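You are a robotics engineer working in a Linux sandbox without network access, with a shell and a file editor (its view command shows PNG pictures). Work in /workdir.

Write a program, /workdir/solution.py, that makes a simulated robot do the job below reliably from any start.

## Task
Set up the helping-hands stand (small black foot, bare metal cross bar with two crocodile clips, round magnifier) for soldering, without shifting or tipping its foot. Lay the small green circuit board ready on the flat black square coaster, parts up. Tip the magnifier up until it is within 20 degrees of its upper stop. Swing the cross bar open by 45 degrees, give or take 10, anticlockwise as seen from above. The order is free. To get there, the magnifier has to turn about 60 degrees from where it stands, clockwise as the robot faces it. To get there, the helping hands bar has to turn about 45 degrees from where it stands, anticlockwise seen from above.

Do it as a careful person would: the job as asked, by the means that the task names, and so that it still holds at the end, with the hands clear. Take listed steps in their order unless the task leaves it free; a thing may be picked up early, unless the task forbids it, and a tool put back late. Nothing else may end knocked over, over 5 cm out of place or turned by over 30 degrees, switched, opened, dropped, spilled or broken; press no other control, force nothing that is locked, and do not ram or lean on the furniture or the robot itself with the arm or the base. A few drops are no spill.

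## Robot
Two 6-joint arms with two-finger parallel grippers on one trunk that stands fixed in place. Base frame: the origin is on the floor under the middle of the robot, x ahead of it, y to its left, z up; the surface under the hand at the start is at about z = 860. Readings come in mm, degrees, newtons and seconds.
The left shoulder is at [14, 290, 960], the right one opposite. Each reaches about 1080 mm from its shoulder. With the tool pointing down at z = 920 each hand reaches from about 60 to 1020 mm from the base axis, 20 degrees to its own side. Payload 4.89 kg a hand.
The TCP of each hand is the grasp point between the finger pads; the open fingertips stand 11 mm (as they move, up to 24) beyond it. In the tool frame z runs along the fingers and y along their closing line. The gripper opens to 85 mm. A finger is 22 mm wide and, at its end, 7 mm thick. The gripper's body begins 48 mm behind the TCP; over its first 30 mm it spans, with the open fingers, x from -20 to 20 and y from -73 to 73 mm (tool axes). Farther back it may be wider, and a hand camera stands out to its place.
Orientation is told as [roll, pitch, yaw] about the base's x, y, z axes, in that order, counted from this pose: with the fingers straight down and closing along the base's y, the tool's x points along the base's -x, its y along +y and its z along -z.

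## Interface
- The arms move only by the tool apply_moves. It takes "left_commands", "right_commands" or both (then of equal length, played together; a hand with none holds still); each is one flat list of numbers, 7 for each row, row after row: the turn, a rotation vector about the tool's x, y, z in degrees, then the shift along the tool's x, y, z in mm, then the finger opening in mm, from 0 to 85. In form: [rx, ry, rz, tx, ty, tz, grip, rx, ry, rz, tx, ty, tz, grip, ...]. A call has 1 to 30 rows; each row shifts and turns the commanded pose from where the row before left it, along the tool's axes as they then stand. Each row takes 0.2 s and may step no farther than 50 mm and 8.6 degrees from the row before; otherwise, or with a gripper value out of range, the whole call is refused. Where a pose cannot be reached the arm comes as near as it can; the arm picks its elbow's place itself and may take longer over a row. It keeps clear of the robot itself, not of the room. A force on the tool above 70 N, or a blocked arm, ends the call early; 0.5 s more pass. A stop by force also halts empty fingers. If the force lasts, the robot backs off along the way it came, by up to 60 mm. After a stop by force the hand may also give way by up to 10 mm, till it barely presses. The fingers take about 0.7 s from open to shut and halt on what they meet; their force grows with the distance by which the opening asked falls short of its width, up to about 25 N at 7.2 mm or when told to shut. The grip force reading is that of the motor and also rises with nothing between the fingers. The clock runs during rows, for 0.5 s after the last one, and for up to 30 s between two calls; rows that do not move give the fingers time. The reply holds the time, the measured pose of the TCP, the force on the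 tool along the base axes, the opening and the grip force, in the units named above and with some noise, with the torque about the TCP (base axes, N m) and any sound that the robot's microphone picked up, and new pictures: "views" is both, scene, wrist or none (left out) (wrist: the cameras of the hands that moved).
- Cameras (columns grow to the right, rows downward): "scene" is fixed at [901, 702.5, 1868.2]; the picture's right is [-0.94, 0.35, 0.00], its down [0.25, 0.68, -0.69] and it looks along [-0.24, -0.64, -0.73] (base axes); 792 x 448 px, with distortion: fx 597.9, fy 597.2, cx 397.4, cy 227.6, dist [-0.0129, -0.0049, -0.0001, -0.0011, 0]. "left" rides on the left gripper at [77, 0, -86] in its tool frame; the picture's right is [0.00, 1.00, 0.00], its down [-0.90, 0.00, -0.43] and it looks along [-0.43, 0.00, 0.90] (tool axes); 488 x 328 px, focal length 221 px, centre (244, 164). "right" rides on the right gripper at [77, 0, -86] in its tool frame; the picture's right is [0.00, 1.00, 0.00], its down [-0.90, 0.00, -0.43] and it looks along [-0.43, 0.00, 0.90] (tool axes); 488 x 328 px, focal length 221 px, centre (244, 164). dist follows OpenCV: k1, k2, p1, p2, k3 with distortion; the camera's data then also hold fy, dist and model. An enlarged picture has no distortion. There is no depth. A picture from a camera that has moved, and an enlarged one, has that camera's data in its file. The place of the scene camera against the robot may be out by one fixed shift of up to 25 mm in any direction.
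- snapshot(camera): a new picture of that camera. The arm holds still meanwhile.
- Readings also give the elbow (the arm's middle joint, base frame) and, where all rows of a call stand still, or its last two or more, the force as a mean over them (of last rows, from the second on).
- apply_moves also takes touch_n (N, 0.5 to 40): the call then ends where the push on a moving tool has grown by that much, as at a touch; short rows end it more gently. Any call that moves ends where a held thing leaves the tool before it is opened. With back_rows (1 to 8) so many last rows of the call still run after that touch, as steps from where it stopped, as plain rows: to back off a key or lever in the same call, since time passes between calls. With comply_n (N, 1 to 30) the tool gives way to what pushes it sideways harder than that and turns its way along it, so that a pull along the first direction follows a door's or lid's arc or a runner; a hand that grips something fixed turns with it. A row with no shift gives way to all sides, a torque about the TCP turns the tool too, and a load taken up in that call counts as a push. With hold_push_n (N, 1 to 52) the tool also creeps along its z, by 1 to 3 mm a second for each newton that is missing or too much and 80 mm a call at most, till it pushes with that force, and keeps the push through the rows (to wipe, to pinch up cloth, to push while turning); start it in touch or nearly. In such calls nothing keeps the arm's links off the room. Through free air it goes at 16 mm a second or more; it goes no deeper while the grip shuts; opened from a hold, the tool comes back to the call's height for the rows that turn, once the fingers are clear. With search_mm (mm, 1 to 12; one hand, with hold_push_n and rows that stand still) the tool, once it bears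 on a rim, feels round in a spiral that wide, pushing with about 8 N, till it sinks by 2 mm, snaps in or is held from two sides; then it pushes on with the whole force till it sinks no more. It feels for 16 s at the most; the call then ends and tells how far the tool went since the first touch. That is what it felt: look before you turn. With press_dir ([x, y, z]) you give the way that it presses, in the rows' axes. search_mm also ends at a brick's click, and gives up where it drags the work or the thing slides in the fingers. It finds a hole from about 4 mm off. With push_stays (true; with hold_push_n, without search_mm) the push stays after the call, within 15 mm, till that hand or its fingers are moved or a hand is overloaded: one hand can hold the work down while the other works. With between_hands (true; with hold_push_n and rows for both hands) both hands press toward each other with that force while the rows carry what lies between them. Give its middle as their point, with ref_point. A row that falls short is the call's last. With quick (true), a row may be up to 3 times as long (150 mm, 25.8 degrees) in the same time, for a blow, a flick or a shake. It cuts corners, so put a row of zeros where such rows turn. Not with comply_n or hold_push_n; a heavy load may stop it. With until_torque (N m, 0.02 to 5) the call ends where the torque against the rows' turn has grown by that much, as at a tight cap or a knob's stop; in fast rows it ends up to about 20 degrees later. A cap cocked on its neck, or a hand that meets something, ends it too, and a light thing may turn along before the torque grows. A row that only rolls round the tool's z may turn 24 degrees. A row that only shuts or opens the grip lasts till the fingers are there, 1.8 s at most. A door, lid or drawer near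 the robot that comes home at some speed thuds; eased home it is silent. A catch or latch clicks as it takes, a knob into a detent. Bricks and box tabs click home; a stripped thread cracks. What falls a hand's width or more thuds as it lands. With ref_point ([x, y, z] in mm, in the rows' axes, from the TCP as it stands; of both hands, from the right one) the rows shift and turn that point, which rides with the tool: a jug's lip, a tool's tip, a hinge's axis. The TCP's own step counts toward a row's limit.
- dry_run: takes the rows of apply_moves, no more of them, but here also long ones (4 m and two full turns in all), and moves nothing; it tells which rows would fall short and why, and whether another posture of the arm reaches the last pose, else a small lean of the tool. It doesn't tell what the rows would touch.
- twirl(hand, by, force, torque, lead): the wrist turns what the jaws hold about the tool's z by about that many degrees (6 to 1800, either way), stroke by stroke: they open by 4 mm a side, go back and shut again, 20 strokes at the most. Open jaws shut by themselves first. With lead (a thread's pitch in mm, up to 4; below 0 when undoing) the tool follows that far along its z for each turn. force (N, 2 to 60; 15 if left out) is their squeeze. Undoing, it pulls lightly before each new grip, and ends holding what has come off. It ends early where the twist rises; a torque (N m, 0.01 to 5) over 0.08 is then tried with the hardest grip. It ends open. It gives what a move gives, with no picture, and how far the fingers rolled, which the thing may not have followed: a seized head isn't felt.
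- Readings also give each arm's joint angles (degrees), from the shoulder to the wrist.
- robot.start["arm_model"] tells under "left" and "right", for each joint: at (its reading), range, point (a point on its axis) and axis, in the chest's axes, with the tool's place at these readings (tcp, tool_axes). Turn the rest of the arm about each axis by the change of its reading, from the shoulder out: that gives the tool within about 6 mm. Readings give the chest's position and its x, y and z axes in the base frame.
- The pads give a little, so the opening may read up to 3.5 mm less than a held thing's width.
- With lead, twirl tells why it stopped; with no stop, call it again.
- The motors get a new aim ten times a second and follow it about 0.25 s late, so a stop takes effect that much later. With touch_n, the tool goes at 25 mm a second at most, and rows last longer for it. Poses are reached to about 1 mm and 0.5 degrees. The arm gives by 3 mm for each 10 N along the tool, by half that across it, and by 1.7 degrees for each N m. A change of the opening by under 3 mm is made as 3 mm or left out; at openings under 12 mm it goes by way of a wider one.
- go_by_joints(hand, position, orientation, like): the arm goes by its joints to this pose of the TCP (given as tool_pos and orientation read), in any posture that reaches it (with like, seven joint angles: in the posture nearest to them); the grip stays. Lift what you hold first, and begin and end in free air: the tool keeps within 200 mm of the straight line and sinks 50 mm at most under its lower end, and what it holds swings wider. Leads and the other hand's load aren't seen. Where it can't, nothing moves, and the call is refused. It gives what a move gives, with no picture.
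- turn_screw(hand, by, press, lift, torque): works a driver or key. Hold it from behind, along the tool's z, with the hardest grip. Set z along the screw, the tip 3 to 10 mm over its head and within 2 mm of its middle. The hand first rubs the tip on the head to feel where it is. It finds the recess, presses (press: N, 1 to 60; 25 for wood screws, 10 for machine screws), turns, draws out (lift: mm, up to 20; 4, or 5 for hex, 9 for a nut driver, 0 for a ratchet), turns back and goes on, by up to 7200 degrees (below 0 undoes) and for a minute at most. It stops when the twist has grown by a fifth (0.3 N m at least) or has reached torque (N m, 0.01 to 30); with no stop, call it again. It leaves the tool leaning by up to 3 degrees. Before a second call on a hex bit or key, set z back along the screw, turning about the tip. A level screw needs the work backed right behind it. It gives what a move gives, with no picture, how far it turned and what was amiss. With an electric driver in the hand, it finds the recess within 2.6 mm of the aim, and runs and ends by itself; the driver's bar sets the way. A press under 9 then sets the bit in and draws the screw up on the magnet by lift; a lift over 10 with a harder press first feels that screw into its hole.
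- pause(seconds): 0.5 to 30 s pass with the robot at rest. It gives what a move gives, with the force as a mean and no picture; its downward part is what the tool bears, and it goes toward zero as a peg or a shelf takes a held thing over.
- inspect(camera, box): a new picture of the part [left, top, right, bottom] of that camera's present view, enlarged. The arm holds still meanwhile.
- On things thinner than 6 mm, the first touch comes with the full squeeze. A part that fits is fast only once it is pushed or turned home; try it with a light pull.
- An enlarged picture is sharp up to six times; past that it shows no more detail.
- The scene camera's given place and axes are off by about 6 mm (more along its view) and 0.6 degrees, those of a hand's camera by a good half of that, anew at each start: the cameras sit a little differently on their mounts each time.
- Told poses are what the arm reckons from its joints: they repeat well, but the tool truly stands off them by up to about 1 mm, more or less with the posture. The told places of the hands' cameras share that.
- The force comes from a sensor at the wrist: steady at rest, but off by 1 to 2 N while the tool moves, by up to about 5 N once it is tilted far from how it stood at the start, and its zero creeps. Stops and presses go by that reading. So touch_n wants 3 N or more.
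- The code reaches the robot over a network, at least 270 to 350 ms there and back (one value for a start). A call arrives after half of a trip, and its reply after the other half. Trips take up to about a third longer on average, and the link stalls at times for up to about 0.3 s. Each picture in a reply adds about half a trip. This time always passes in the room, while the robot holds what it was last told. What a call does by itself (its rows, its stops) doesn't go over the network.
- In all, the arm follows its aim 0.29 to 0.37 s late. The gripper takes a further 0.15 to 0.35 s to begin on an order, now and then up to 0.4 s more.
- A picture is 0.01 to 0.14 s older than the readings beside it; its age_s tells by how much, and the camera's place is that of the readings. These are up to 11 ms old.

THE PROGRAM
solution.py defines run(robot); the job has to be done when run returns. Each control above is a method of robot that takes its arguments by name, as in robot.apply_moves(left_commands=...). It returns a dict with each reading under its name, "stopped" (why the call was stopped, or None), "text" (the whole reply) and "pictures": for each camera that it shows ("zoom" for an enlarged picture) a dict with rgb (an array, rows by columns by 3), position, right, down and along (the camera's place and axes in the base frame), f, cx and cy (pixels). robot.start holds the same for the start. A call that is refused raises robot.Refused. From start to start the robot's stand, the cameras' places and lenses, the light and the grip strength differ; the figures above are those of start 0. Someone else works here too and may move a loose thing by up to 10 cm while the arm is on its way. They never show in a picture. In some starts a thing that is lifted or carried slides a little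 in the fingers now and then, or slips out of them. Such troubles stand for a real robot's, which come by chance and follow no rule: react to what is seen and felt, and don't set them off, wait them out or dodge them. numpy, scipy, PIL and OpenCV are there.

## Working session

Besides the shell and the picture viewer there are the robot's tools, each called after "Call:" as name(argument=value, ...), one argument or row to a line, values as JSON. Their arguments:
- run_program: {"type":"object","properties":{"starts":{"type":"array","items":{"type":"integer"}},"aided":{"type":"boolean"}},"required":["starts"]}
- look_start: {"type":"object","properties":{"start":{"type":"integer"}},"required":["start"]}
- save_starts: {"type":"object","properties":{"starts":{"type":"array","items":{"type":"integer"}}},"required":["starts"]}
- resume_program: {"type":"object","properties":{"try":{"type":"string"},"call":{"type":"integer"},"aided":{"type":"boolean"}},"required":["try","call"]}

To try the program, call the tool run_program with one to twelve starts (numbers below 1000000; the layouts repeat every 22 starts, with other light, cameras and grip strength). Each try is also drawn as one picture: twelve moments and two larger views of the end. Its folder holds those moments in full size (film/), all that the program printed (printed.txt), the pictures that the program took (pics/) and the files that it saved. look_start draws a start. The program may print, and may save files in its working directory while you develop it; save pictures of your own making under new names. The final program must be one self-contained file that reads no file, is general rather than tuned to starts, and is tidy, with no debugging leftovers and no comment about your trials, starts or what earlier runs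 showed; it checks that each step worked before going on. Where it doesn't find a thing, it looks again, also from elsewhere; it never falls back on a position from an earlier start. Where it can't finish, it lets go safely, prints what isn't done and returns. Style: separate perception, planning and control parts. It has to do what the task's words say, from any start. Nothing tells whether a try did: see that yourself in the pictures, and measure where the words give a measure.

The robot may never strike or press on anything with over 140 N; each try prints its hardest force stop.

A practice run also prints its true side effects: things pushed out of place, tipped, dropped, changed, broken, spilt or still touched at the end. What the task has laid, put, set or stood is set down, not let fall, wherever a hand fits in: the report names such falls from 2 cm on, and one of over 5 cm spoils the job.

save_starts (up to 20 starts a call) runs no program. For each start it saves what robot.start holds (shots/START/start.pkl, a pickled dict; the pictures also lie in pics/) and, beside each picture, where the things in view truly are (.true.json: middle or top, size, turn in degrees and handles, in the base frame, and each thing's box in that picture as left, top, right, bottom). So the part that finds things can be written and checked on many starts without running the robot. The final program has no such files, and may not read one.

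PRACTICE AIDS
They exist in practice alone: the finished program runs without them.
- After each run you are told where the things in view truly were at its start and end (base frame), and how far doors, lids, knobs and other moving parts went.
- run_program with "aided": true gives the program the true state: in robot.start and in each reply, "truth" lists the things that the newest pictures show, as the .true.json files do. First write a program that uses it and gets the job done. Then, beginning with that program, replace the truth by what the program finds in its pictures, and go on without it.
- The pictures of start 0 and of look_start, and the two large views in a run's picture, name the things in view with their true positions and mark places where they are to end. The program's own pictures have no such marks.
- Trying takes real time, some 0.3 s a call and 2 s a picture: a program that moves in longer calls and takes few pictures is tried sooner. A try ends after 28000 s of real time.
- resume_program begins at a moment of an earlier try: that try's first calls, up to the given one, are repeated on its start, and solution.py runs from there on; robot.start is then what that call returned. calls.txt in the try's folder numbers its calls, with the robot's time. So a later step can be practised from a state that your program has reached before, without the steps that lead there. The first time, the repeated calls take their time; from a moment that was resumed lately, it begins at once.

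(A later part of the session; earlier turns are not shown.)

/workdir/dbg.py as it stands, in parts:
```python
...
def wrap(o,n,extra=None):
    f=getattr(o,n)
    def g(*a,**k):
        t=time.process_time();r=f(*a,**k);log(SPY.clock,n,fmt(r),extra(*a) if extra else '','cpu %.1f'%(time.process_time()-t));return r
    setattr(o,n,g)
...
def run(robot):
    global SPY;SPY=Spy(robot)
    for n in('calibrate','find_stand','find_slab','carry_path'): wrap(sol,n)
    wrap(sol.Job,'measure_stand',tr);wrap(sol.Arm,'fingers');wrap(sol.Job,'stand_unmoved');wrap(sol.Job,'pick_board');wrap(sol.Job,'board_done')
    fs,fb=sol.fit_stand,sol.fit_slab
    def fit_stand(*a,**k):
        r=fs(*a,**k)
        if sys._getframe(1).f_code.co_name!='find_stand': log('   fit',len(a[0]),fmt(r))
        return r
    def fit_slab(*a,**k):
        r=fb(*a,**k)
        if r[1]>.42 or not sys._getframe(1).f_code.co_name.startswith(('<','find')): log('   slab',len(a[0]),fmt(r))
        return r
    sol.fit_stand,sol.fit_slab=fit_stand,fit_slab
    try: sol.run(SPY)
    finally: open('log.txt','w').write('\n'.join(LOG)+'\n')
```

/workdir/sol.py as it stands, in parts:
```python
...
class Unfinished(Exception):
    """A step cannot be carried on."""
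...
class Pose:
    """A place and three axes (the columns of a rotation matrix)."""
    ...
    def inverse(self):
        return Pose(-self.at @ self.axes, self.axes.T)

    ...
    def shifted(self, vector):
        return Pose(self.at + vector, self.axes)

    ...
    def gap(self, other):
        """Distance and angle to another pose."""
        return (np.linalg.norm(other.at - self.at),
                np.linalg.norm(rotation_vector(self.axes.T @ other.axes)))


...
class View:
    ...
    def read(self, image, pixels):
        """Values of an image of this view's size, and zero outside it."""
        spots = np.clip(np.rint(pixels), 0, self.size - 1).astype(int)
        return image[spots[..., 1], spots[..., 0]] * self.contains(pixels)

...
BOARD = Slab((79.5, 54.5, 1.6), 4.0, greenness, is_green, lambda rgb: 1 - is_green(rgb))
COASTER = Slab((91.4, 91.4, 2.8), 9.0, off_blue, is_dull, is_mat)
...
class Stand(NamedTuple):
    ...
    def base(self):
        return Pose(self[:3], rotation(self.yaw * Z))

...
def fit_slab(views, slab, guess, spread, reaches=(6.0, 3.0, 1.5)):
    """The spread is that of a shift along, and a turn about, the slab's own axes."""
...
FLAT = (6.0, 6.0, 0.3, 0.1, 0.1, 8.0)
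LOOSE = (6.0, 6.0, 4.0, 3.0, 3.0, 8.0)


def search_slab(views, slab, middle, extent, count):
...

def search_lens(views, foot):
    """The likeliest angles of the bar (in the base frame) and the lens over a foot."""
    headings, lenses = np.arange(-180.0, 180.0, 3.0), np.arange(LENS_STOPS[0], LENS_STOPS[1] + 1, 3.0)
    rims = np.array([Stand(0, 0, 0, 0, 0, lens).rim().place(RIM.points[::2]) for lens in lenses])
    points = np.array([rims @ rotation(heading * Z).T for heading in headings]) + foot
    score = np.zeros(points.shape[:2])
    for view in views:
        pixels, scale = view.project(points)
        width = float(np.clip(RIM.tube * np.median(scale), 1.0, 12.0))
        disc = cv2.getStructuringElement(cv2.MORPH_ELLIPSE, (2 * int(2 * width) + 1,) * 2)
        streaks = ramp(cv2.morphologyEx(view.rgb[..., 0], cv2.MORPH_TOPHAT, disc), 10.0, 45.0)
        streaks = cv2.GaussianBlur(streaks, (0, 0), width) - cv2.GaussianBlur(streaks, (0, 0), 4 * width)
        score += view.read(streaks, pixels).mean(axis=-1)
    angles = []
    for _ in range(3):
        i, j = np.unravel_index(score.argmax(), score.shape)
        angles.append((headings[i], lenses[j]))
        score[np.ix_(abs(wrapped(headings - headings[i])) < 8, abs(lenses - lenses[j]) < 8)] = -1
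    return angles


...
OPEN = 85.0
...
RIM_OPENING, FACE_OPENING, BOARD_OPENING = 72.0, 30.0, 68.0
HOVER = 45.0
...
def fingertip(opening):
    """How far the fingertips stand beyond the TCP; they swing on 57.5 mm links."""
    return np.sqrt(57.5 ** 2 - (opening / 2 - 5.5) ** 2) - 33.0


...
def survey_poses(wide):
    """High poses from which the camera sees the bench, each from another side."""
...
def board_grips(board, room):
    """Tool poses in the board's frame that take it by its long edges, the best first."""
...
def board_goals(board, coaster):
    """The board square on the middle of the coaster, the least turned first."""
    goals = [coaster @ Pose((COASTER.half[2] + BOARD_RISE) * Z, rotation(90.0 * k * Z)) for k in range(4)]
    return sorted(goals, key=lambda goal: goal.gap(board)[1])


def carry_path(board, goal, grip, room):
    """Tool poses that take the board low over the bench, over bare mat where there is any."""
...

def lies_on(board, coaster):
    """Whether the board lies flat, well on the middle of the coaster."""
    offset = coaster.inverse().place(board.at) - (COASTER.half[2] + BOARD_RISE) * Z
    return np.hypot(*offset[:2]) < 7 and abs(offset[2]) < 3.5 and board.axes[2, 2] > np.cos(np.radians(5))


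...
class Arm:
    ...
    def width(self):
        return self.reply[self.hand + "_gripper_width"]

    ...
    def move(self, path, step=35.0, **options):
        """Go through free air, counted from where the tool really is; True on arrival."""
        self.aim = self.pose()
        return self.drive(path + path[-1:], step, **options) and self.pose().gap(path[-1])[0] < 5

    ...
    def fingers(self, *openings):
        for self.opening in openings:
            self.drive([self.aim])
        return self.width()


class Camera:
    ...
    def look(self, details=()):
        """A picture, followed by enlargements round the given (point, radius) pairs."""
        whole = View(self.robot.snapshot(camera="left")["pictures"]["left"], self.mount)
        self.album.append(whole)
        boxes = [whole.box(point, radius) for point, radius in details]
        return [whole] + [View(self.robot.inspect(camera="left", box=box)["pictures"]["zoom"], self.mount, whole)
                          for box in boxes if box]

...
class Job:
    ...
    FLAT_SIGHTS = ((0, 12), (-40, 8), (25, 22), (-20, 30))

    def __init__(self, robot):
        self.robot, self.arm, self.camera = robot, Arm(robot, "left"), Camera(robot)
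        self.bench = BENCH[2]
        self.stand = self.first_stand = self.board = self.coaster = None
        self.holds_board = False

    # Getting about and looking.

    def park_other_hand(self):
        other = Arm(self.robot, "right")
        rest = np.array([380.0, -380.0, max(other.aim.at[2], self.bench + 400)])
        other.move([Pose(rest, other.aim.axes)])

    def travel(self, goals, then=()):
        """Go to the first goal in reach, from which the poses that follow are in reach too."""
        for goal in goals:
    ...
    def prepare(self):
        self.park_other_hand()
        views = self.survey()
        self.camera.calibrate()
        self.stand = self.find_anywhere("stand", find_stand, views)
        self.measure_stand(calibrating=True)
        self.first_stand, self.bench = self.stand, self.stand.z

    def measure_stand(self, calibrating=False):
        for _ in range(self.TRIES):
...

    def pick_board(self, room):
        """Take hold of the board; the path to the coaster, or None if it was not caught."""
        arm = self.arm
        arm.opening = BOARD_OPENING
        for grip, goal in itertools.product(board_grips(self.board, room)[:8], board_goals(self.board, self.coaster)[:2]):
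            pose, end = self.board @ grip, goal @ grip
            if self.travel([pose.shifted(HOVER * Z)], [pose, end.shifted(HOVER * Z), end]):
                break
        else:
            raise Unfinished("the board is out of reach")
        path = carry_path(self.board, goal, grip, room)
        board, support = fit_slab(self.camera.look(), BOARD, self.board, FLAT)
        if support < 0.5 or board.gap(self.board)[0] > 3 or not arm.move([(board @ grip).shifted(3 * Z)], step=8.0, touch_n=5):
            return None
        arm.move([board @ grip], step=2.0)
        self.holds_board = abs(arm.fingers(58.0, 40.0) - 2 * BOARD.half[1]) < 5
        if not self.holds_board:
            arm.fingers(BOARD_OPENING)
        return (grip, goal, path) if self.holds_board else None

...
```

```bash
cd /workdir && python3 - <<'E'
s=open('sol.py').read()
a=s.index("    def pick_board(self, room):")
s=s[:a]+'''    def reach_over_board(self):
        """Bring the open fingers over the board; the grip, the board's goal and the way there."""
        room = self.room()
        self.arm.opening = BOARD_OPENING
        for grip in board_grips(self.board, room)[:8]:
            for goal in board_goals(self.board, self.coaster)[:2]:
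                pose, path = self.board @ grip, carry_path(self.board, goal, grip, room)
                if self.travel([pose.shifted(HOVER * Z)], [pose] + path + [goal @ grip]):
                    return grip, goal, path
        raise Unfinished("the board is out of reach")

    def grasp_board(self, grip):
        """Close the fingers on the board, unless it has been moved meanwhile."""
        arm = self.arm
        board, support = fit_slab(self.camera.look(), BOARD, self.board, FLAT)
        if support < 0.5 or board.gap(self.board)[0] > 3:
            return False
        if arm.move([(board @ grip).shifted(3 * Z)], step=8.0, touch_n=5):
            arm.move([board @ grip], step=2.0)
            arm.fingers(58.0, 40.0)
        return self.holds_board()

    def holds_board(self):
        return self.arm.opening == 40.0 and abs(self.arm.width() - 2 * BOARD.half[1]) < 5

    def aim_board(self, grip, goal):
        """Bring the board square over the coaster, however it now sits in the fingers.

        False if the coaster is no longer there.
        """
        views = self.camera.look()
        coaster, support = fit_slab(views, COASTER, self.coaster, FLAT)
        if support < 0.3:
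            return False
        held = find_held_board(views, self.arm.pose() @ grip.inverse())
        goal = coaster @ self.coaster.inverse() @ goal
        self.arm.move([(goal @ held.inverse() @ self.arm.pose()).shifted(8 * Z)], 8.0, touch_n=5)
        return True

    def set_board_down(self):
        """Lower a held board until it bears on what is under it, and open the fingers."""
        arm = self.arm
        if self.holds_board():
            drop = arm.pose().at[2] - self.bench - fingertip(arm.width()) + 6
            arm.move([arm.pose().shifted(-drop * Z)], step=2.0, touch_n=4)
        arm.fingers(BOARD_OPENING)

    def lay_board(self):
        """Take the board to the coaster; if that fails with the board in hand, put it back."""
        arm = self.arm
        grip, goal, path = self.reach_over_board()
        if self.grasp_board(grip):
            arrived = arm.move(path, step=12.0)
            if self.holds_board() and not (arrived and self.aim_board(grip, goal)):
                arm.move(way_back(path, arm.pose()), step=12.0)
            self.board = arm.pose() @ grip.inverse()
        self.set_board_down()
        arm.move([arm.pose().shifted(HOVER * Z)], step=15.0)

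    # The whole.

    def let_go(self):
        """Leave whatever is held safely, and lift the hand clear."""
        if self.holds_board():
            self.set_board_down()
        elif self.arm.opening < OPEN:
            self.arm.fingers(min(OPEN, self.arm.width() + 15))
        self.travel(survey_poses(False))

    def attempt(self, step, *arguments):
        """The result of a step; if it breaks off, say why and let go."""
        try:
            return step(*arguments)
        except (Unfinished, self.robot.Refused) as trouble:
            print("Broke off:", trouble)
            if step != self.let_go:
                self.attempt(self.let_go)
            return False

    def carry_out(self, done, act):
        for _ in range(self.TRIES):
            if done():
                return True
            act()
        return done()

    def work(self):
        """Do the steps, then go over them again; what is still amiss after that."""
        steps = {"the magnifier is not tipped up": (self.lens_done, self.tip_lens),
                 "the board is not on the coaster": (self.board_done, self.lay_board),
                 "the cross bar is not swung open": (self.bar_done, self.swing_bar)}
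        if not (self.attempt(self.prepare) or self.attempt(self.prepare)):
            return list(steps)
        for step in steps.values():
            self.attempt(self.carry_out, *step)
        amiss = [text for text, step in steps.items() if not self.attempt(self.carry_out, *step)]
        distance, angle = self.stand.base().gap(self.first_stand.base())
        if distance > 5 or angle > 5:
            amiss.append("the stand's foot is %.0f mm and %.0f degrees from where it stood"
                         % (distance, angle))
        return amiss


def run(robot):
    job = Job(robot)
    amiss = job.work()
    job.attempt(job.let_go)
    print("Not done: " + "; ".join(amiss) if amiss else "Done.")
'''
s=s.replace('''        self.first_stand, self.bench = self.stand, self.stand.z
''','''        self.first_stand, self.bench = self.stand, self.stand.z
        return True
''')
s=s.replace("        self.holds_board = False\n\n    # Getting","\n    # Getting")
s=s.replace('''def search_lens(views, foot):''','''def find_held_board(views, expected):
    """The pose of the board in the fingers, where it may have slid along or drooped."""
    fits = [fit_slab(views, BOARD, expected @ Pose(along * X), HELD, (12.0, 5.0, 2.0, 1.5))
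            for along in (0.0, -12.0, 12.0)]
    pose, support = max(fits, key=lambda found: found[1])
    return pose if support > 0.6 else expected


def search_lens(views, foot):''')
s=s.replace("LOOSE = (6.0, 6.0, 4.0, 3.0, 3.0, 8.0)\n","LOOSE = (6.0, 6.0, 4.0, 3.0, 3.0, 8.0)\nHELD = (8.0, 0.5, 0.5, 0.3, 8.0, 1.0)\n")
s=s.replace('''def lies_on(board, coaster):''','''def way_back(path, pose):
    """The poses of a path that have been passed on the way to a pose, the last first."""
    detours = [a.gap(pose)[0] + pose.gap(b)[0] - a.gap(b)[0] for a, b in zip(path, path[1:])]
    return path[int(np.argmin(detours))::-1]


def lies_on(board, coaster):''')
s=s.replace("abs(offset[2]) < 3.5 and","abs(offset[2]) < 7 and")
open('sol.py','w').write(s)
d=open('dbg.py').read()
d=d.replace("'find_slab','carry_path')","'find_slab','find_held_board')").replace("wrap(sol.Job,'pick_board')","wrap(sol.Job,'reach_over_board');wrap(sol.Job,'grasp_board');wrap(sol.Job,'aim_board')")
d=d.replace("        if r[1]>.42 or not sys._getframe(1).f_code.co_name.startswith(('<','find')): log","        if r[1]>.42 or not sys._getframe(1).f_code.co_name.startswith(('<','find')): log")
open('dbg.py','w').write(d)
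E
cp dbg.py solution.py; python3 -c "import sol"
```

```text
(no output)
```

Call:
run_program(
  starts=[11,12,13,14,15,16],
  aided=true,
)

```text
start 11: the program ran to its end; ended at 193 s after 146 calls; force stops 0; side effects: none; picture: runs/016_start11/film.png
truly, at the start (base frame, mm): green circuit board middle [725.0, -30.0, 867.0], turned -90.0 degrees; circuit board coaster middle [871.0, 153.0, 861.0], turned -57.0 degrees; magnifier middle [850.0, 68.0, 992.0], turned to -0.0 degrees (shut -40.0, open 70.0); helping hands bar middle [842.0, 19.0, 942.0], turned to 0.0 degrees (shut -90.0, open 90.0); laptop lid middle [678.0, -273.0, 985.0], turned to 101.8 degrees (shut 0.0, open 135.0); ctrl key middle [525.0, -144.0, 871.0], slid to -0.0 (shut 0.0, open 1.0); fn key middle [524.0, -165.0, 871.0], slid to -0.0 (shut 0.0, open 1.0); menu key middle [524.0, -185.0, 871.0], slid to -0.0 (shut 0.0, open 1.0); alt key middle [524.0, -204.0, 871.0], slid to -0.0 (shut 0.0, open 1.0); shift key middle [544.0, -154.0, 871.0], slid to -0.0 (shut 0.0, open 1.0); z key middle [544.0, -185.0, 871.0], slid to -0.0 (shut 0.0, open 1.0); x key middle [544.0, -204.0, 871.0], slid to -0.0 (shut 0.0, open 1.0); caps key middle [564.0, -149.0, 871.0], slid to -0.0 (shut 0.0, open 1.0); a key middle [563.0, -175.0, 871.0], slid to -0.0 (shut 0.0, open 1.0); c key middle [543.0, -224.0, 871.0], slid to -0.0 (shut 0.0, open 1.0); s key middle [563.0, -195.0, 871.0], slid to -0.0 (shut 0.0, open 1.0)
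truly, at the end (base frame, mm): green circuit board middle [872.0, 153.0, 870.0], turned -57.0 degrees; circuit board coaster middle [871.0, 153.0, 861.0], turned -57.0 degrees; magnifier middle [832.0, 24.0, 1005.0], turned to 61.6 degrees (shut -40.0, open 70.0); helping hands bar middle [836.0, 17.0, 942.0], turned to 44.2 degrees (shut -90.0, open 90.0); emergency stop button middle [656.0, 273.0, 925.0], slid to 0.0 (shut 0.0, open 5.0); rig wire middle [731.0, 166.0, 901.0]; rig wire middle [588.0, 48.0, 916.0]; rig wire middle [647.0, 53.0, 909.0]; rig wire middle [645.0, 200.0, 879.0]; rig wire middle [652.0, 49.0, 908.0]; rig wire middle [585.0, 56.0, 905.0]; rig wire middle [579.0, 176.0, 877.0]; fume extractor switch middle [795.0, 299.0, 949.0], turned to -12.0 degrees (shut -12.0, open 12.0); rig wire middle [568.0, 197.0, 879.0]; rig wire middle [563.0, 198.0, 879.0]; rig wire middle [646.0, 40.0, 905.0]
truly, parts that move: magnifier turns from -40 (shut) to 70 (open) degrees: -0 at the start, -0.7 to 61.8 on the way, 61.6 at the end; helping hands bar turns from -90 (shut) to 90 (open) degrees: 0 at the start, 0 to 44.2 on the way, 44.2 at the end; laptop lid turns from 0 (shut) to 135 (open) degrees: 101.8 at the start, 101.8 to 101.8 on the way, 101.8 at the end; ctrl key slides from 0 (shut) to 1 (open) mm: -0 at the start, -0 to -0 on the way, -0 at the end; fn key slides from 0 (shut) to 1 (open) mm: -0 at the start, -0 to -0 on the way, -0 at the end; menu key slides from 0 (shut) to 1 (open) mm: -0 at the start, -0 to -0 on the way, -0 at the end; alt key slides from 0 (shut) to 1 (open) mm: -0 at the start, -0 to -0 on the way, -0 at the end; shift key slides from 0 (shut) to 1 (open) mm: -0 at the start, -0 to -0 on the way, -0 at the end
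Done.

start 12: the program ran to its end; ended at 203 s after 146 calls; force stops 0; side effects: none; picture: runs/016_start12/film.png
truly, at the start (base frame, mm): green circuit board middle [725.0, -130.0, 867.0], turned -90.0 degrees; circuit board coaster middle [872.0, 53.0, 861.0], turned -57.0 degrees; magnifier middle [850.0, -32.0, 992.0], turned to -0.0 degrees (shut -40.0, open 70.0); helping hands bar middle [842.0, -81.0, 942.0], turned to 0.0 degrees (shut -90.0, open 90.0); emergency stop button middle [656.0, 173.0, 925.0], slid to 0.0 (shut 0.0, open 5.0); gear motor middle [519.0, 166.0, 872.0], turned 97.0 degrees; fuse holder middle [580.0, 218.0, 876.0], turned -20.0 degrees; rig wire middle [563.0, 98.0, 879.0]; rig wire middle [568.0, 97.0, 879.0]; encoder wire middle [529.0, 117.0, 871.0]; encoder wire middle [527.0, 123.0, 868.0]; laptop lid middle [678.0, -373.0, 985.0], turned to 101.8 degrees (shut 0.0, open 135.0); wired two-way connector middle [543.0, 221.0, 864.0], turned 80.0 degrees; wired five-way connector middle [552.0, 127.0, 864.0], turned -96.0 degrees; rig wire middle [541.0, 232.0, 863.0]; emergency stop switch middle [656.0, 173.0, 887.0], turned -96.0 degrees
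truly, at the end (base frame, mm): green circuit board middle [872.0, 53.0, 870.0], turned -57.0 degrees; circuit board coaster middle [872.0, 53.0, 861.0], turned -57.0 degrees; magnifier middle [832.0, -76.0, 1004.0], turned to 62.0 degrees (shut -40.0, open 70.0); helping hands bar middle [837.0, -84.0, 942.0], turned to 44.2 degrees (shut -90.0, open 90.0); emergency stop button middle [656.0, 173.0, 925.0], slid to 0.0 (shut 0.0, open 5.0); fume extractor switch middle [795.0, 199.0, 949.0], turned to -12.0 degrees (shut -12.0, open 12.0); fume extractor middle [748.0, 244.0, 930.0], turned -51.0 degrees; emergency stop switch middle [656.0, 173.0, 887.0], turned -96.0 degrees; fuse holder middle [580.0, 218.0, 876.0], turned -20.0 degrees; motor rig switch middle [633.0, 125.0, 873.0], turned to -12.0 degrees (shut -12.0, open 12.0); rig wire middle [645.0, 100.0, 879.0]; wired three-way connector middle [623.0, 169.0, 864.0], turned -18.0 degrees; standing screwdriver middle [612.0, 335.0, 929.0], turned -65.0 degrees; rig wire middle [617.0, 133.0, 867.0]; wired inline connector middle [627.0, 204.0, 864.0], turned -114.0 degrees; rocker switch middle [633.0, 125.0, 866.0], turned -50.0 degrees
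truly, parts that move: magnifier turns from -40 (shut) to 70 (open) degrees: -0 at the start, -0 to 62 on the way, 62 at the end; helping hands bar turns from -90 (shut) to 90 (open) degrees: 0 at the start, -0.1 to 44.2 on the way, 44.2 at the end; emergency stop button slides from 0 (shut) to 5 (open) mm: 0 at the start, 0 to 0 on the way, 0 at the end; laptop lid turns from 0 (shut) to 135 (open) degrees: 101.8 at the start, 101.8 to 101.8 on the way, 101.8 at the end; fume extractor switch turns from -12 (shut) to 12 (open) degrees: -12 at the start, -12 to -12 on the way, -12 at the end; motor rig switch turns from -12 (shut) to 12 (open) degrees: -12 at the start, -12 to -12 on the way, -12 at the end; temperature dial turns from 0 (shut) to 300 (open) degrees: 60 at the start, 60 to 60 on the way, 60 at the end; soldering station switch turns from -12 (shut) to 12 (open) degrees: -12 at the start, -12 to -12 on the way, -12 at the end
Done.

start 13: the program ran to its end; ended at 267 s after 188 calls; force stops 0; side effects: none; picture: runs/016_start13/film.png
truly, at the start (base frame, mm): green circuit board middle [725.0, -80.0, 867.0], turned -90.0 degrees; circuit board coaster middle [872.0, 103.0, 861.0], turned -57.0 degrees; magnifier middle [850.0, 18.0, 992.0], turned to -0.0 degrees (shut -40.0, open 70.0); helping hands bar middle [842.0, -31.0, 942.0], turned to 0.0 degrees (shut -90.0, open 90.0); emergency stop button middle [656.0, 223.0, 925.0], slid to 0.0 (shut 0.0, open 5.0); laptop lid middle [678.0, -323.0, 985.0], turned to 101.8 degrees (shut 0.0, open 135.0); standing screwdriver middle [612.0, 385.0, 929.0], turned -65.0 degrees; fuse holder middle [580.0, 268.0, 876.0], turned -20.0 degrees; connector lever middle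 [540.0, 269.0, 869.0], turned to -0.0 degrees (shut 0.0, open 85.0); wired two-way connector middle [543.0, 271.0, 864.0], turned 80.0 degrees; gear motor middle [519.0, 216.0, 872.0], turned 97.0 degrees; rig wire middle [541.0, 282.0, 863.0]; connector lever middle [617.0, 258.0, 869.0], turned to -0.0 degrees (shut 0.0, open 85.0); emergency stop switch middle [656.0, 223.0, 887.0], turned -96.0 degrees; connector lever middle [637.0, 250.0, 869.0], turned to -0.0 degrees (shut 0.0, open 85.0); fume extractor middle [748.0, 294.0, 930.0], turned -51.0 degrees
truly, at the end (base frame, mm): green circuit board middle [874.0, 99.0, 870.0], turned -59.0 degrees; circuit board coaster middle [872.0, 103.0, 861.0], turned -57.0 degrees; magnifier middle [832.0, -25.0, 1005.0], turned to 59.4 degrees (shut -40.0, open 70.0); helping hands bar middle [837.0, -34.0, 942.0], turned to 43.6 degrees (shut -90.0, open 90.0); emergency stop button middle [656.0, 223.0, 925.0], slid to 0.0 (shut 0.0, open 5.0); fume extractor switch middle [795.0, 249.0, 949.0], turned to -12.0 degrees (shut -12.0, open 12.0); emergency stop switch middle [656.0, 223.0, 887.0], turned -96.0 degrees; rig wire middle [645.0, 150.0, 879.0]; fume extractor middle [748.0, 294.0, 930.0], turned -51.0 degrees; rig wire middle [731.0, 116.0, 901.0]; motor rig switch middle [633.0, 175.0, 873.0], turned to -12.0 degrees (shut -12.0, open 12.0); rig wire middle [568.0, 147.0, 879.0]; rig wire middle [563.0, 148.0, 879.0]; rig wire middle [579.0, 126.0, 877.0]; rocker switch middle [633.0, 175.0, 866.0], turned -50.0 degrees; rig wire middle [617.0, 183.0, 867.0]
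truly, parts that move: magnifier turns from -40 (shut) to 70 (open) degrees: -0 at the start, -2.2 to 59.4 on the way, 59.4 at the end; helping hands bar turns from -90 (shut) to 90 (open) degrees: 0 at the start, 0 to 43.6 on the way, 43.6 at the end; emergency stop button slides from 0 (shut) to 5 (open) mm: 0 at the start, 0 to 0 on the way, 0 at the end; laptop lid turns from 0 (shut) to 135 (open) degrees: 101.8 at the start, 101.8 to 101.8 on the way, 101.8 at the end; connector lever turns from 0 (shut) to 85 (open) degrees: -0 at the start, -0 to -0 on the way, -0 at the end; connector lever turns from 0 (shut) to 85 (open) degrees: -0 at the start, -0 to -0 on the way, -0 at the end; connector lever turns from 0 (shut) to 85 (open) degrees: -0 at the start, -0 to -0 on the way, -0 at the end; fume extractor switch turns from -12 (shut) to 12 (open) degrees: -12 at the start, -12 to -12 on the way, -12 at the end
Done.

start 14: the program ran to its end; ended at 238 s after 163 calls; force stops 0; side effects: none; picture: runs/016_start14/film.png
truly, at the start (base frame, mm): green circuit board middle [675.0, -130.0, 867.0], turned -90.0 degrees; circuit board coaster middle [822.0, 53.0, 861.0], turned -57.0 degrees; magnifier middle [800.0, -32.0, 992.0], turned to -0.0 degrees (shut -40.0, open 70.0); helping hands bar middle [792.0, -81.0, 942.0], turned to 0.0 degrees (shut -90.0, open 90.0); laptop lid middle [628.0, -373.0, 985.0], turned to 101.8 degrees (shut 0.0, open 135.0); current knob middle [872.0, -304.0, 1232.0], turned to 120.0 degrees (shut 0.0, open 300.0); voltage knob middle [872.0, -256.0, 1232.0], turned to 30.0 degrees (shut 0.0, open 300.0); emergency stop button middle [606.0, 173.0, 925.0], slid to 0.0 (shut 0.0, open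 5.0); rig wire middle [513.0, 98.0, 879.0]; rig wire middle [518.0, 97.0, 879.0]; encoder wire middle [479.0, 117.0, 871.0]; function key middle [568.0, -303.0, 871.0], slid to -0.0 (shut 0.0, open 1.0); function key middle [568.0, -283.0, 871.0], slid to -0.0 (shut 0.0, open 1.0); function key middle [568.0, -323.0, 871.0], slid to -0.0 (shut 0.0, open 1.0); rig wire middle [529.0, 76.0, 877.0]; three key middle [552.0, -300.0, 871.0], slid to -0.0 (shut 0.0, open 1.0)
truly, at the end (base frame, mm): green circuit board middle [821.0, 53.0, 870.0], turned -57.0 degrees; circuit board coaster middle [822.0, 53.0, 861.0], turned -57.0 degrees; magnifier middle [783.0, -75.0, 1004.0], turned to 62.5 degrees (shut -40.0, open 70.0); helping hands bar middle [787.0, -82.0, 942.0], turned to 43.7 degrees (shut -90.0, open 90.0); emergency stop button middle [606.0, 173.0, 925.0], slid to 0.0 (shut 0.0, open 5.0); fume extractor switch middle [745.0, 199.0, 949.0], turned to -12.0 degrees (shut -12.0, open 12.0); fume extractor middle [698.0, 244.0, 930.0], turned -51.0 degrees; extractor fan middle [710.0, 253.0, 921.0], turned to 0.0 degrees (shut 0.0, open 360.0); emergency stop switch middle [606.0, 173.0, 887.0], turned -96.0 degrees; temperature dial middle [919.0, 140.0, 1223.0], turned to 60.0 degrees (shut 0.0, open 300.0); rig wire middle [681.0, 66.0, 901.0]; rig wire middle [595.0, 100.0, 879.0]; encoder wire middle [687.0, 80.0, 887.0]; connector lever middle [587.0, 200.0, 869.0], turned to -0.0 degrees (shut 0.0, open 85.0); motor rig switch middle [583.0, 125.0, 873.0], turned to -12.0 degrees (shut -12.0, open 12.0); connector lever middle [579.0, 170.0, 869.0], turned to -0.0 degrees (shut 0.0, open 85.0)
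truly, parts that move: magnifier turns from -40 (shut) to 70 (open) degrees: -0 at the start, -0.1 to 62.6 on the way, 62.5 at the end; helping hands bar turns from -90 (shut) to 90 (open) degrees: 0 at the start, -0.7 to 43.7 on the way, 43.7 at the end; laptop lid turns from 0 (shut) to 135 (open) degrees: 101.8 at the start, 101.8 to 101.8 on the way, 101.8 at the end; current knob turns from 0 (shut) to 300 (open) degrees: 120 at the start, 120 to 120 on the way, 120 at the end; voltage knob turns from 0 (shut) to 300 (open) degrees: 30 at the start, 30 to 30 on the way, 30 at the end; emergency stop button slides from 0 (shut) to 5 (open) mm: 0 at the start, 0 to 0 on the way, 0 at the end; function key slides from 0 (shut) to 1 (open) mm: -0 at the start, -0 to -0 on the way, -0 at the end; three key slides from 0 (shut) to 1 (open) mm: -0 at the start, -0 to -0 on the way, -0 at the end
Done.

start 15: the program ran to its end; ended at 202 s after 144 calls; force stops 0; side effects: none; picture: runs/016_start15/film.png
truly, at the start (base frame, mm): green circuit board middle [725.0, -30.0, 867.0], turned -90.0 degrees; circuit board coaster middle [871.0, 153.0, 861.0], turned -57.0 degrees; magnifier middle [850.0, 68.0, 992.0], turned to -0.0 degrees (shut -40.0, open 70.0); helping hands bar middle [842.0, 19.0, 942.0], turned to 0.0 degrees (shut -90.0, open 90.0); laptop lid middle [678.0, -273.0, 985.0], turned to 101.8 degrees (shut 0.0, open 135.0); shift key middle [544.0, -154.0, 871.0], slid to -0.0 (shut 0.0, open 1.0); ctrl key middle [525.0, -144.0, 871.0], slid to -0.0 (shut 0.0, open 1.0); caps key middle [564.0, -149.0, 871.0], slid to -0.0 (shut 0.0, open 1.0); fn key middle [524.0, -165.0, 871.0], slid to -0.0 (shut 0.0, open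 1.0); a key middle [563.0, -175.0, 871.0], slid to -0.0 (shut 0.0, open 1.0); z key middle [544.0, -185.0, 871.0], slid to -0.0 (shut 0.0, open 1.0); menu key middle [524.0, -185.0, 871.0], slid to -0.0 (shut 0.0, open 1.0); tab key middle [583.0, -147.0, 871.0], slid to -0.0 (shut 0.0, open 1.0); q key middle [583.0, -171.0, 871.0], slid to -0.0 (shut 0.0, open 1.0); s key middle [563.0, -195.0, 871.0], slid to -0.0 (shut 0.0, open 1.0); x key middle [544.0, -204.0, 871.0], slid to -0.0 (shut 0.0, open 1.0)
truly, at the end (base frame, mm): green circuit board middle [872.0, 153.0, 870.0], turned -57.0 degrees; circuit board coaster middle [871.0, 153.0, 861.0], turned -57.0 degrees; magnifier middle [829.0, 27.0, 1005.0], turned to 61.1 degrees (shut -40.0, open 70.0); helping hands bar middle [833.0, 20.0, 942.0], turned to 44.6 degrees (shut -90.0, open 90.0); emergency stop button middle [656.0, 273.0, 925.0], slid to 0.0 (shut 0.0, open 5.0); rig wire middle [731.0, 166.0, 901.0]; rig wire middle [588.0, 48.0, 916.0]; rig wire middle [647.0, 53.0, 909.0]; rig wire middle [645.0, 200.0, 879.0]; rig wire middle [652.0, 49.0, 908.0]; rig wire middle [585.0, 56.0, 905.0]; rig wire middle [579.0, 176.0, 877.0]; rig wire middle [568.0, 197.0, 879.0]; fume extractor switch middle [795.0, 299.0, 949.0], turned to -12.0 degrees (shut -12.0, open 12.0); rig wire middle [563.0, 198.0, 879.0]; rig wire middle [646.0, 40.0, 905.0]
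truly, parts that move: magnifier turns from -40 (shut) to 70 (open) degrees: -0 at the start, -2 to 61.4 on the way, 61.1 at the end; helping hands bar turns from -90 (shut) to 90 (open) degrees: 0 at the start, 0 to 44.6 on the way, 44.6 at the end; laptop lid turns from 0 (shut) to 135 (open) degrees: 101.8 at the start, 101.8 to 101.8 on the way, 101.8 at the end; shift key slides from 0 (shut) to 1 (open) mm: -0 at the start, -0 to -0 on the way, -0 at the end; ctrl key slides from 0 (shut) to 1 (open) mm: -0 at the start, -0 to -0 on the way, -0 at the end; caps key slides from 0 (shut) to 1 (open) mm: -0 at the start, -0 to -0 on the way, -0 at the end; fn key slides from 0 (shut) to 1 (open) mm: -0 at the start, -0 to -0 on the way, -0 at the end; a key slides from 0 (shut) to 1 (open) mm: -0 at the start, -0 to -0 on the way, -0 at the end
Done.

start 16: the program ran to its end; ended at 214 s after 146 calls; force stops 0; side effects: none; picture: runs/016_start16/film.png
truly, at the start (base frame, mm): green circuit board middle [725.0, -130.0, 867.0], turned -90.0 degrees; circuit board coaster middle [872.0, 53.0, 861.0], turned -57.0 degrees; magnifier middle [850.0, -32.0, 992.0], turned to -0.0 degrees (shut -40.0, open 70.0); helping hands bar middle [842.0, -81.0, 942.0], turned to 0.0 degrees (shut -90.0, open 90.0); laptop lid middle [678.0, -373.0, 985.0], turned to 101.8 degrees (shut 0.0, open 135.0); ctrl key middle [525.0, -244.0, 871.0], slid to -0.0 (shut 0.0, open 1.0); shift key middle [544.0, -254.0, 871.0], slid to -0.0 (shut 0.0, open 1.0); fn key middle [524.0, -266.0, 871.0], slid to -0.0 (shut 0.0, open 1.0); caps key middle [564.0, -249.0, 871.0], slid to -0.0 (shut 0.0, open 1.0); menu key middle [524.0, -285.0, 871.0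], slid to -0.0 (shut 0.0, open 1.0); z key middle [544.0, -285.0, 871.0], slid to -0.0 (shut 0.0, open 1.0); a key middle [563.0, -276.0, 871.0], slid to -0.0 (shut 0.0, open 1.0); tab key middle [583.0, -247.0, 871.0], slid to -0.0 (shut 0.0, open 1.0); alt key middle [524.0, -304.0, 871.0], slid to -0.0 (shut 0.0, open 1.0); q key middle [583.0, -271.0, 871.0], slid to -0.0 (shut 0.0, open 1.0); x key middle [544.0, -304.0, 871.0], slid to -0.0 (shut 0.0, open 1.0)
truly, at the end (base frame, mm): green circuit board middle [872.0, 53.0, 870.0], turned -57.0 degrees; circuit board coaster middle [872.0, 53.0, 861.0], turned -57.0 degrees; magnifier middle [832.0, -76.0, 1005.0], turned to 60.6 degrees (shut -40.0, open 70.0); helping hands bar middle [836.0, -84.0, 942.0], turned to 44.4 degrees (shut -90.0, open 90.0); emergency stop button middle [656.0, 173.0, 925.0], slid to 0.0 (shut 0.0, open 5.0); fume extractor switch middle [795.0, 199.0, 949.0], turned to -12.0 degrees (shut -12.0, open 12.0); fume extractor middle [748.0, 244.0, 930.0], turned -51.0 degrees; emergency stop switch middle [656.0, 173.0, 887.0], turned -96.0 degrees; fuse holder middle [580.0, 218.0, 876.0], turned -20.0 degrees; connector lever middle [629.0, 170.0, 869.0], turned to -0.0 degrees (shut 0.0, open 85.0); connector lever middle [624.0, 172.0, 869.0], turned to -0.0 degrees (shut 0.0, open 85.0); motor rig switch middle [633.0, 125.0, 873.0], turned to -12.0 degrees (shut -12.0, open 12.0); connector lever middle [618.0, 174.0, 869.0], turned to -0.0 degrees (shut 0.0, open 85.0); connector lever middle [637.0, 200.0, 869.0], turned to -0.0 degrees (shut 0.0, open 85.0); rig wire middle [645.0, 100.0, 879.0]; connector lever middle [617.0, 208.0, 869.0], turned to -0.0 degrees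 (shut 0.0, open 85.0)
truly, parts that move: magnifier turns from -40 (shut) to 70 (open) degrees: -0 at the start, -1.8 to 60.6 on the way, 60.6 at the end; helping hands bar turns from -90 (shut) to 90 (open) degrees: 0 at the start, 0 to 44.4 on the way, 44.4 at the end; laptop lid turns from 0 (shut) to 135 (open) degrees: 101.8 at the start, 101.8 to 101.8 on the way, 101.8 at the end; ctrl key slides from 0 (shut) to 1 (open) mm: -0 at the start, -0 to -0 on the way, -0 at the end; shift key slides from 0 (shut) to 1 (open) mm: -0 at the start, -0 to -0 on the way, -0 at the end; fn key slides from 0 (shut) to 1 (open) mm: -0 at the start, -0 to -0 on the way, -0 at the end; caps key slides from 0 (shut) to 1 (open) mm: -0 at the start, -0 to -0 on the way, -0 at the end; menu key slides from 0 (shut) to 1 (open) mm: -0 at the start, -0 to -0 on the way, -0 at the end
Done.
```

```bash
cd /workdir && for s in 13 14; do echo == $s; grep -v '^   ' runs/016_start$s/log.txt | cut -c1-190; done; for s in 11 12 15 16; do echo == $s;  grep -E 'measure_stand|fingers' runs/016_start$s/log.txt | cut -c1-150; done
```

```text
== 13
15.4 calibrate [-1.21, 1.95, 3.05, 0.15, 0.08, -0.05]  cpu 0.4
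15.4 find_stand [842.4 -37.5 856.8  -8.3   1.    0.8]  cpu 1.6
36.3 calibrate [-1.24, 1.11, 2.8, -0.01, 0.06, -0.04]  cpu 0.8
36.3 calibrate [-0.57, 2.06, 1.27, -0.01, 0.02, 0.01]  cpu 1.0
36.3 measure_stand None [841.8 -37.8 858.6  -8.   -0.4  -0.4] TRUE [842.0, -39.0, 938.0] yaw -98.0 bar 0.0 mag -0.0 cpu 2.1
43.5 stand_unmoved True  cpu 0.0
54.5 fingers 51.10  cpu 0.0
62.5 fingers 72.70  cpu 0.0
83.1 measure_stand None [841.9 -38.  858.5  -8.1   0.9  58.9] TRUE [842.0, -39.0, 938.0] yaw -98.0 bar 0.8 mag 59.4 cpu 0.2
83.1 find_slab [871.4 104.4 859.5] yaw 33.1 tilt 0.6  cpu 2.4
94.0 find_slab [871.9 104.2 858.6] yaw 33.2 tilt 0.2  cpu 0.1
94.0 find_slab [725.2 -78.7 863.1] yaw 90.1 tilt 0.5  cpu 4.1
105.7 find_slab [724.3 -78.3 863.8] yaw 90.4 tilt 1.2  cpu 0.1
105.7 board_done False  cpu 6.8
110.5 reach_over_board ([12.8 -0.  18.1] yaw -0.0 tilt 8.0, [871.9 104.2 863.8] yaw 123.2 tilt 0.2, ([724.3 -65.9 910.1] yaw 90.4 tilt 6.9, [773.6  90.5 910.1] yaw 90.4 tilt 6.9, [864.9 114.
118.8 fingers 54.70  cpu 0.0
118.8 grasp_board True  cpu 0.0
125.0 find_held_board [872.5 106.3 888.6] yaw 123.6 tilt 0.3  cpu 0.0
127.4 aim_board True  cpu 0.0
129.4 STOP stopped in row 6 (left hand): the force on the tool changed by as much as was asked; the commanded pose now li [863.2, 114.7, 886.3] [-0.1, 0.6, 1.4]
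131.1 fingers 67.70  cpu 0.0
140.3 find_slab [871.5 104.1 859.4] yaw 33.1 tilt 0.2  cpu 0.1
147.1 find_slab [866.3 110.2 869.8] yaw 122.4 tilt 11.9  cpu 0.2
147.1 board_done False  cpu 0.3
152.1 reach_over_board ([ 2.8 -0.  18.1] yaw -0.0 tilt 8.0, [871.5 104.1 864.6] yaw 123.1 tilt 0.2, ([862.6 115.4 914.9] yaw 122.3 tilt 19.8, [864.4 113.3 913.1] yaw 122.3 tilt 19.8, [870.1 
152.1 grasp_board False  cpu 0.0
153.8 fingers 68.40  cpu 0.0
163.1 find_slab [871.4 104.4 859.4] yaw 33.0 tilt 0.2  cpu 0.1
170.2 find_slab [870.3 103.9 866.9] yaw 123.1 tilt 0.3  cpu 0.2
170.2 board_done True  cpu 0.3
173.3 stand_unmoved True  cpu 0.0
184.4 fingers 4.00  cpu 0.0
189.4 fingers 29.90  cpu 0.0
208.7 measure_stand None [842.2 -38.1 858.9  -6.7  43.1  59.7] TRUE [842.0, -40.0, 938.0] yaw -97.0 bar 43.6 mag 59.4 cpu 0.2
217.3 find_slab [871.9 104.1 858.8] yaw 33.0 tilt 0.1  cpu 0.1
224.6 find_slab [866.3 110.1 869.8] yaw 122.8 tilt 11.5  cpu 0.2
224.6 board_done False  cpu 0.3
230.0 reach_over_board ([ 2.8 -0.  18.1] yaw -0.0 tilt 8.0, [871.9 104.1 864. ] yaw 123.0 tilt 0.1, ([862.6 115.3 915. ] yaw 122.6 tilt 19.5, [864.6 113.2 913. ] yaw 122.6 tilt 19.5, [870.4 
238.5 fingers 55.10  cpu 0.0
238.5 grasp_board True  cpu 0.0
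240.8 find_held_board [874.3 101.2 890. ] yaw 122.6 tilt 13.3  cpu 0.0
243.5 aim_board True  cpu 0.0
245.3 STOP stopped in row 5 (left hand): the force on the tool changed by as much as was asked; the commanded pose now li [865.8, 113.9, 887.9] [1.2, 0.0, 0.4]
246.6 fingers 68.00  cpu 0.0
256.3 find_slab [871.6 104.1 859.6] yaw 32.8 tilt 0.2  cpu 0.1
263.1 find_slab [873.6 100.8 866.5] yaw 121.6 tilt 1.2  cpu 0.1
263.1 board_done True  cpu 0.3
== 14
16.3 calibrate [0.73, -4.93, -4.5, 0.65, 0.26, 0.44]  cpu 0.5
16.3 find_stand [793.3 -88.3 859.9  -7.9   0.6   0.2]  cpu 1.7
37.9 calibrate [2.19, -4.77, -5.22, 0.63, 0.07, 0.42]  cpu 1.0
37.9 calibrate [2.48, -4.23, -5.21, 0.63, 0.04, 0.44]  cpu 1.2
37.9 measure_stand None [793.6 -88.1 861.   -8.1  -0.3  -0.1] TRUE [792.0, -89.0, 938.0] yaw -98.0 bar 0.0 mag -0.0 cpu 2.5
45.4 stand_unmoved True  cpu 0.0
56.9 fingers 50.70  cpu 0.0
64.5 fingers 72.50  cpu 0.0
85.7 measure_stand None [793.5 -88.  860.8  -8.2   0.1  61.7] TRUE [792.0, -89.0, 938.0] yaw -98.0 bar 0.0 mag 61.9 cpu 0.2
85.7 find_slab [823.2  54.2 861.7] yaw 32.9 tilt 0.4  cpu 2.3
96.8 find_slab [823.1  54.1 861.5] yaw 32.9 tilt 0.2  cpu 0.1
96.8 find_slab [ 676.6 -129.   864.5] yaw 90.0 tilt 0.3  cpu 4.1
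109.1 find_slab [ 676.7 -129.1  864.7] yaw 90.3 tilt 0.9  cpu 0.1
109.1 board_done False  cpu 6.8
114.2 reach_over_board ([22.8 -0.  18.1] yaw -0.0 tilt 8.0, [823.1  54.1 866.7] yaw 122.9 tilt 0.2, ([ 676.5 -106.5  911. ] yaw 90.3 tilt 7.2, [718.5  49.2 912.2] yaw 106.6 tilt 7.6, [810.8 
122.8 fingers 55.10  cpu 0.0
122.8 grasp_board True  cpu 0.0
129.1 find_held_board [825.2  53.6 895. ] yaw 121.3 tilt 0.5  cpu 0.0
131.7 aim_board True  cpu 0.0
134.0 STOP stopped in row 7 (left hand): the force on the tool changed by as much as was asked; the commanded pose now li [808.1, 73.3, 886.0] [0.9, -0.5, 0.4]
135.6 fingers 68.50  cpu 0.0
145.1 find_slab [823.3  53.9 861.5] yaw 32.9 tilt 0.2  cpu 0.1
152.4 find_slab [821.8  54.  869.1] yaw 123.2 tilt 1.2  cpu 0.2
152.4 board_done True  cpu 0.3
155.7 stand_unmoved True  cpu 0.0
167.1 fingers 4.10  cpu 0.0
174.5 fingers 30.00  cpu 0.0
194.4 measure_stand None [793.8 -86.  861.   -7.4  43.5  62.8] TRUE [792.0, -87.0, 938.0] yaw -97.0 bar 43.7 mag 62.5 cpu 0.2
203.1 find_slab [823.2  54.2 861.5] yaw 33.0 tilt 0.2  cpu 0.1
210.4 find_slab [817.9  60.9 873.3] yaw 122.6 tilt 10.2  cpu 0.2
210.4 board_done False  cpu 0.3
215.8 reach_over_board ([ 2.8 -0.  18.1] yaw -0.0 tilt 8.0, [823.2  54.2 866.7] yaw 123.0 tilt 0.2, ([814.9  66.1 918.6] yaw 122.7 tilt 18.2, [816.8  63.7 916.3] yaw 122.7 tilt 18.2, [821.7 
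215.8 grasp_board False  cpu 0.0
217.7 fingers 68.50  cpu 0.0
226.9 find_slab [823.4  54.1 861.6] yaw 32.9 tilt 0.2  cpu 0.1
234.1 find_slab [821.8  54.4 869.4] yaw 123.1 tilt 0.4  cpu 0.2
234.1 board_done True  cpu 0.3
== 11
33.7 measure_stand None [841.1  11.5 860.9  -8.1  -0.3  -0. ] TRUE [842.0, 11.0, 938.0] yaw -98.0 bar 0.0 mag -0.0 cpu 3.6
51.1 fingers 50.90  cpu 0.0
58.1 fingers 73.00  cpu 0.0
76.9 measure_stand None [840.8  11.3 861.1  -8.5   0.5  60. ] TRUE [842.0, 11.0, 938.0] yaw -98.0 bar 0.2 mag 59.9 cpu 0.2
112.0 fingers 55.00  cpu 0.0
124.0 fingers 67.80  cpu 0.0
152.6 fingers 3.80  cpu 0.0
157.4 fingers 30.10  cpu 0.0
174.8 measure_stand None [840.9  11.2 861.3  -8.2  44.9  61.8] TRUE [842.0, 11.0, 938.0] yaw -98.0 bar 44.2 mag 61.6 cpu 0.2
== 12
35.2 measure_stand None [842.4 -89.7 860.   -8.   -0.1  -0.1] TRUE [842.0, -89.0, 938.0] yaw -98.0 bar 0.0 mag -0.0 cpu 2.2
53.0 fingers 50.80  cpu 0.0
60.0 fingers 72.40  cpu 0.0
80.5 measure_stand None [842.4 -90.3 860.   -9.    0.8  61.8] TRUE [842.0, -90.0, 938.0] yaw -99.0 bar 0.3 mag 61.8 cpu 0.2
117.0 fingers 54.70  cpu 0.0
129.3 fingers 68.00  cpu 0.0
159.6 fingers 4.00  cpu 0.0
164.6 fingers 29.90  cpu 0.0
183.7 measure_stand None [842.2 -90.2 860.2  -8.7  44.2  61.6] TRUE [842.0, -90.0, 938.0] yaw -99.0 bar 44.2 mag 62.0 cpu 0.2
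== 15
36.3 measure_stand None [841.6  12.7 860.1  -7.9  -0.5  -0.3] TRUE [842.0, 11.0, 938.0] yaw -98.0 bar 0.0 mag -0.0 cpu 4.0
55.5 fingers 51.30  cpu 0.0
62.8 fingers 72.00  cpu 0.0
82.8 measure_stand None [841.4  12.4 859.8  -8.4   1.3  60.7] TRUE [842.0, 11.0, 938.0] yaw -99.0 bar 1.2 mag 61.0 cpu 0.2
118.0 fingers 55.20  cpu 0.0
130.1 fingers 68.10  cpu 0.0
157.5 fingers 3.90  cpu 0.0
164.3 fingers 29.90  cpu 0.0
182.8 measure_stand None [838.4  15.5 860.4  -8.4  44.5  61.3] TRUE [839.0, 14.0, 938.0] yaw -99.0 bar 44.6 mag 61.1 cpu 0.2
== 16
37.9 measure_stand None [841.6 -88.3 860.1  -8.   -0.4  -0.7] TRUE [842.0, -89.0, 938.0] yaw -98.0 bar 0.0 mag -0.0 cpu 2.1
57.0 fingers 50.90  cpu 0.0
64.7 fingers 73.00  cpu 0.0
86.2 measure_stand None [841.6 -88.6 859.9  -8.4   0.5  59.5] TRUE [842.0, -89.0, 938.0] yaw -99.0 bar 0.6 mag 60.0 cpu 0.2
123.2 fingers 55.00  cpu 0.0
136.1 fingers 67.80  cpu 0.0
167.7 fingers 3.80  cpu 0.0
173.0 fingers 30.10  cpu 0.0
193.4 measure_stand None [841.5 -88.8 860.   -7.8  44.2  61.2] TRUE [842.0, -89.0, 938.0] yaw -98.0 bar 44.4 mag 60.6 cpu 0.2
```

```bash
cd /workdir && grep -A12 '^131.1' runs/016_start13/log.txt | cut -c1-150; ls runs/016_start13/pics/*_left.png | xargs -n1 basename | tr '\n' ' '; echo; grep -n snapshot runs/016_start13/calls.txt | tr '\n' ';' | sed 's/ s snapshot//g'; echo; for s in 14 15 12; do grep -B1 -A1 -E "^[0-9]+ (16[0-9]|17[0-6]|15[5-9])\.[0-9] s" runs/016_start$s/calls.txt | tr '\n' ';'; echo; done
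```

```text
131.1 fingers 67.70  cpu 0.0
   slab 2 ([871.5 104.1 859.4] yaw 33.1 tilt 0.2, 0.98)
140.3 find_slab [871.5 104.1 859.4] yaw 33.1 tilt 0.2  cpu 0.1
   slab 2 ([866.3 110.2 869.8] yaw 122.4 tilt 11.9, 0.66)
   slab 2 ([872.2  76.1 856.1] yaw 47.2 tilt 18.8, 0.42)
147.1 find_slab [866.3 110.2 869.8] yaw 122.4 tilt 11.9  cpu 0.2
147.1 board_done False  cpu 0.3
152.1 reach_over_board ([ 2.8 -0.  18.1] yaw -0.0 tilt 8.0, [871.5 104.1 864.6] yaw 123.1 tilt 0.2, ([862.6 115.4 914.9] yaw 122.3 tilt 19.8, [864.4 1
   slab 1 ([866.7 111.2 869.7] yaw 124.7 tilt 11.8, 0.48)
152.1 grasp_board False  cpu 0.0
153.8 fingers 68.40  cpu 0.0
   slab 2 ([871.4 104.4 859.4] yaw 33.0 tilt 0.2, 0.98)
163.1 find_slab [871.4 104.4 859.4] yaw 33.0 tilt 0.2  cpu 0.1
000_left.png 004_left.png 008_left.png 012_left.png 015_left.png 019_left.png 025_left.png 031_left.png 037_left.png 043_left.png 058_left.png 064_left.png 070_left.png 076_left.png 082_left.png 086_left.png 090_left.png 094_left.png 097_left.png 105_left.png 113_left.png 117_left.png 120_left.png 123_left.png 127_left.png 133_left.png 136_left.png 139_left.png 143_left.png 146_left.png 159_left.png 165_left.png 170_left.png 175_left.png 181_left.png 184_left.png 187_left.png 191_left.png 194_left.png 201_left.png 209_left.png 212_left.png 215_left.png 219_left.png 
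4:4 5.2;7:7 8.9;10:10 12.5;13:13 15.8;16:16 22.9;21:21 27.6;26:26 32.4;31:31 36.7;36:36 43.9;47:47 70.2;52:52 74.7;57:57 79.2;62:62 83.5;67:67 90.7;70:70 94.3;73:73 102.6;76:76 106.1;79:79 110.9;85:85 125.3;92:92 137.1;95:95 140.7;98:98 144.2;101:101 147.5;104:104 152.5;109:109 159.8;112:112 163.4;115:115 167.2;118:118 170.5;121:121 173.7;132:132 195.7;137:137 200.3;142:142 204.8;147:147 209.1;152:152 214.0;155:155 217.7;158:158 221.4;161:161 224.9;164:164 230.3;170:170 241.2;177:177 253.0;180:180 256.6;183:183 260.2;186:186 263.4;
102 153.5 s dry_run;103 155.7 s apply_moves;104 156.2 s snapshot;105 160.8 s apply_moves;106 162.3 s apply_moves;107 163.8 s apply_moves;108 165.4 s apply_moves;109 167.1 s apply_moves;110 171.5 s apply_moves;111 174.5 s apply_moves;112 177.1 s apply_moves;
105 154.2 s apply_moves;106 155.9 s apply_moves;107 157.5 s apply_moves;108 161.6 s apply_moves;109 164.3 s apply_moves;110 166.6 s apply_moves;111 167.0 s dry_run;112 170.0 s apply_moves;113 170.3 s snapshot;114 170.8 s inspect;115 171.4 s inspect;116 171.9 s dry_run;117 174.4 s apply_moves;118 174.7 s snapshot;119 175.2 s inspect;120 175.7 s inspect;121 176.2 s dry_run;122 178.7 s apply_moves;
106 154.8 s apply_moves;107 156.2 s apply_moves;108 158.0 s apply_moves;109 159.6 s apply_moves;110 163.0 s apply_moves;111 164.6 s apply_moves;112 167.0 s apply_moves;113 167.3 s dry_run;114 170.5 s apply_moves;115 170.9 s snapshot;116 171.4 s inspect;117 171.9 s inspect;118 172.4 s dry_run;119 175.0 s apply_moves;120 175.3 s snapshot;121 175.8 s inspect;122 176.3 s inspect;123 176.8 s dry_run;124 179.4 s apply_moves;
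```

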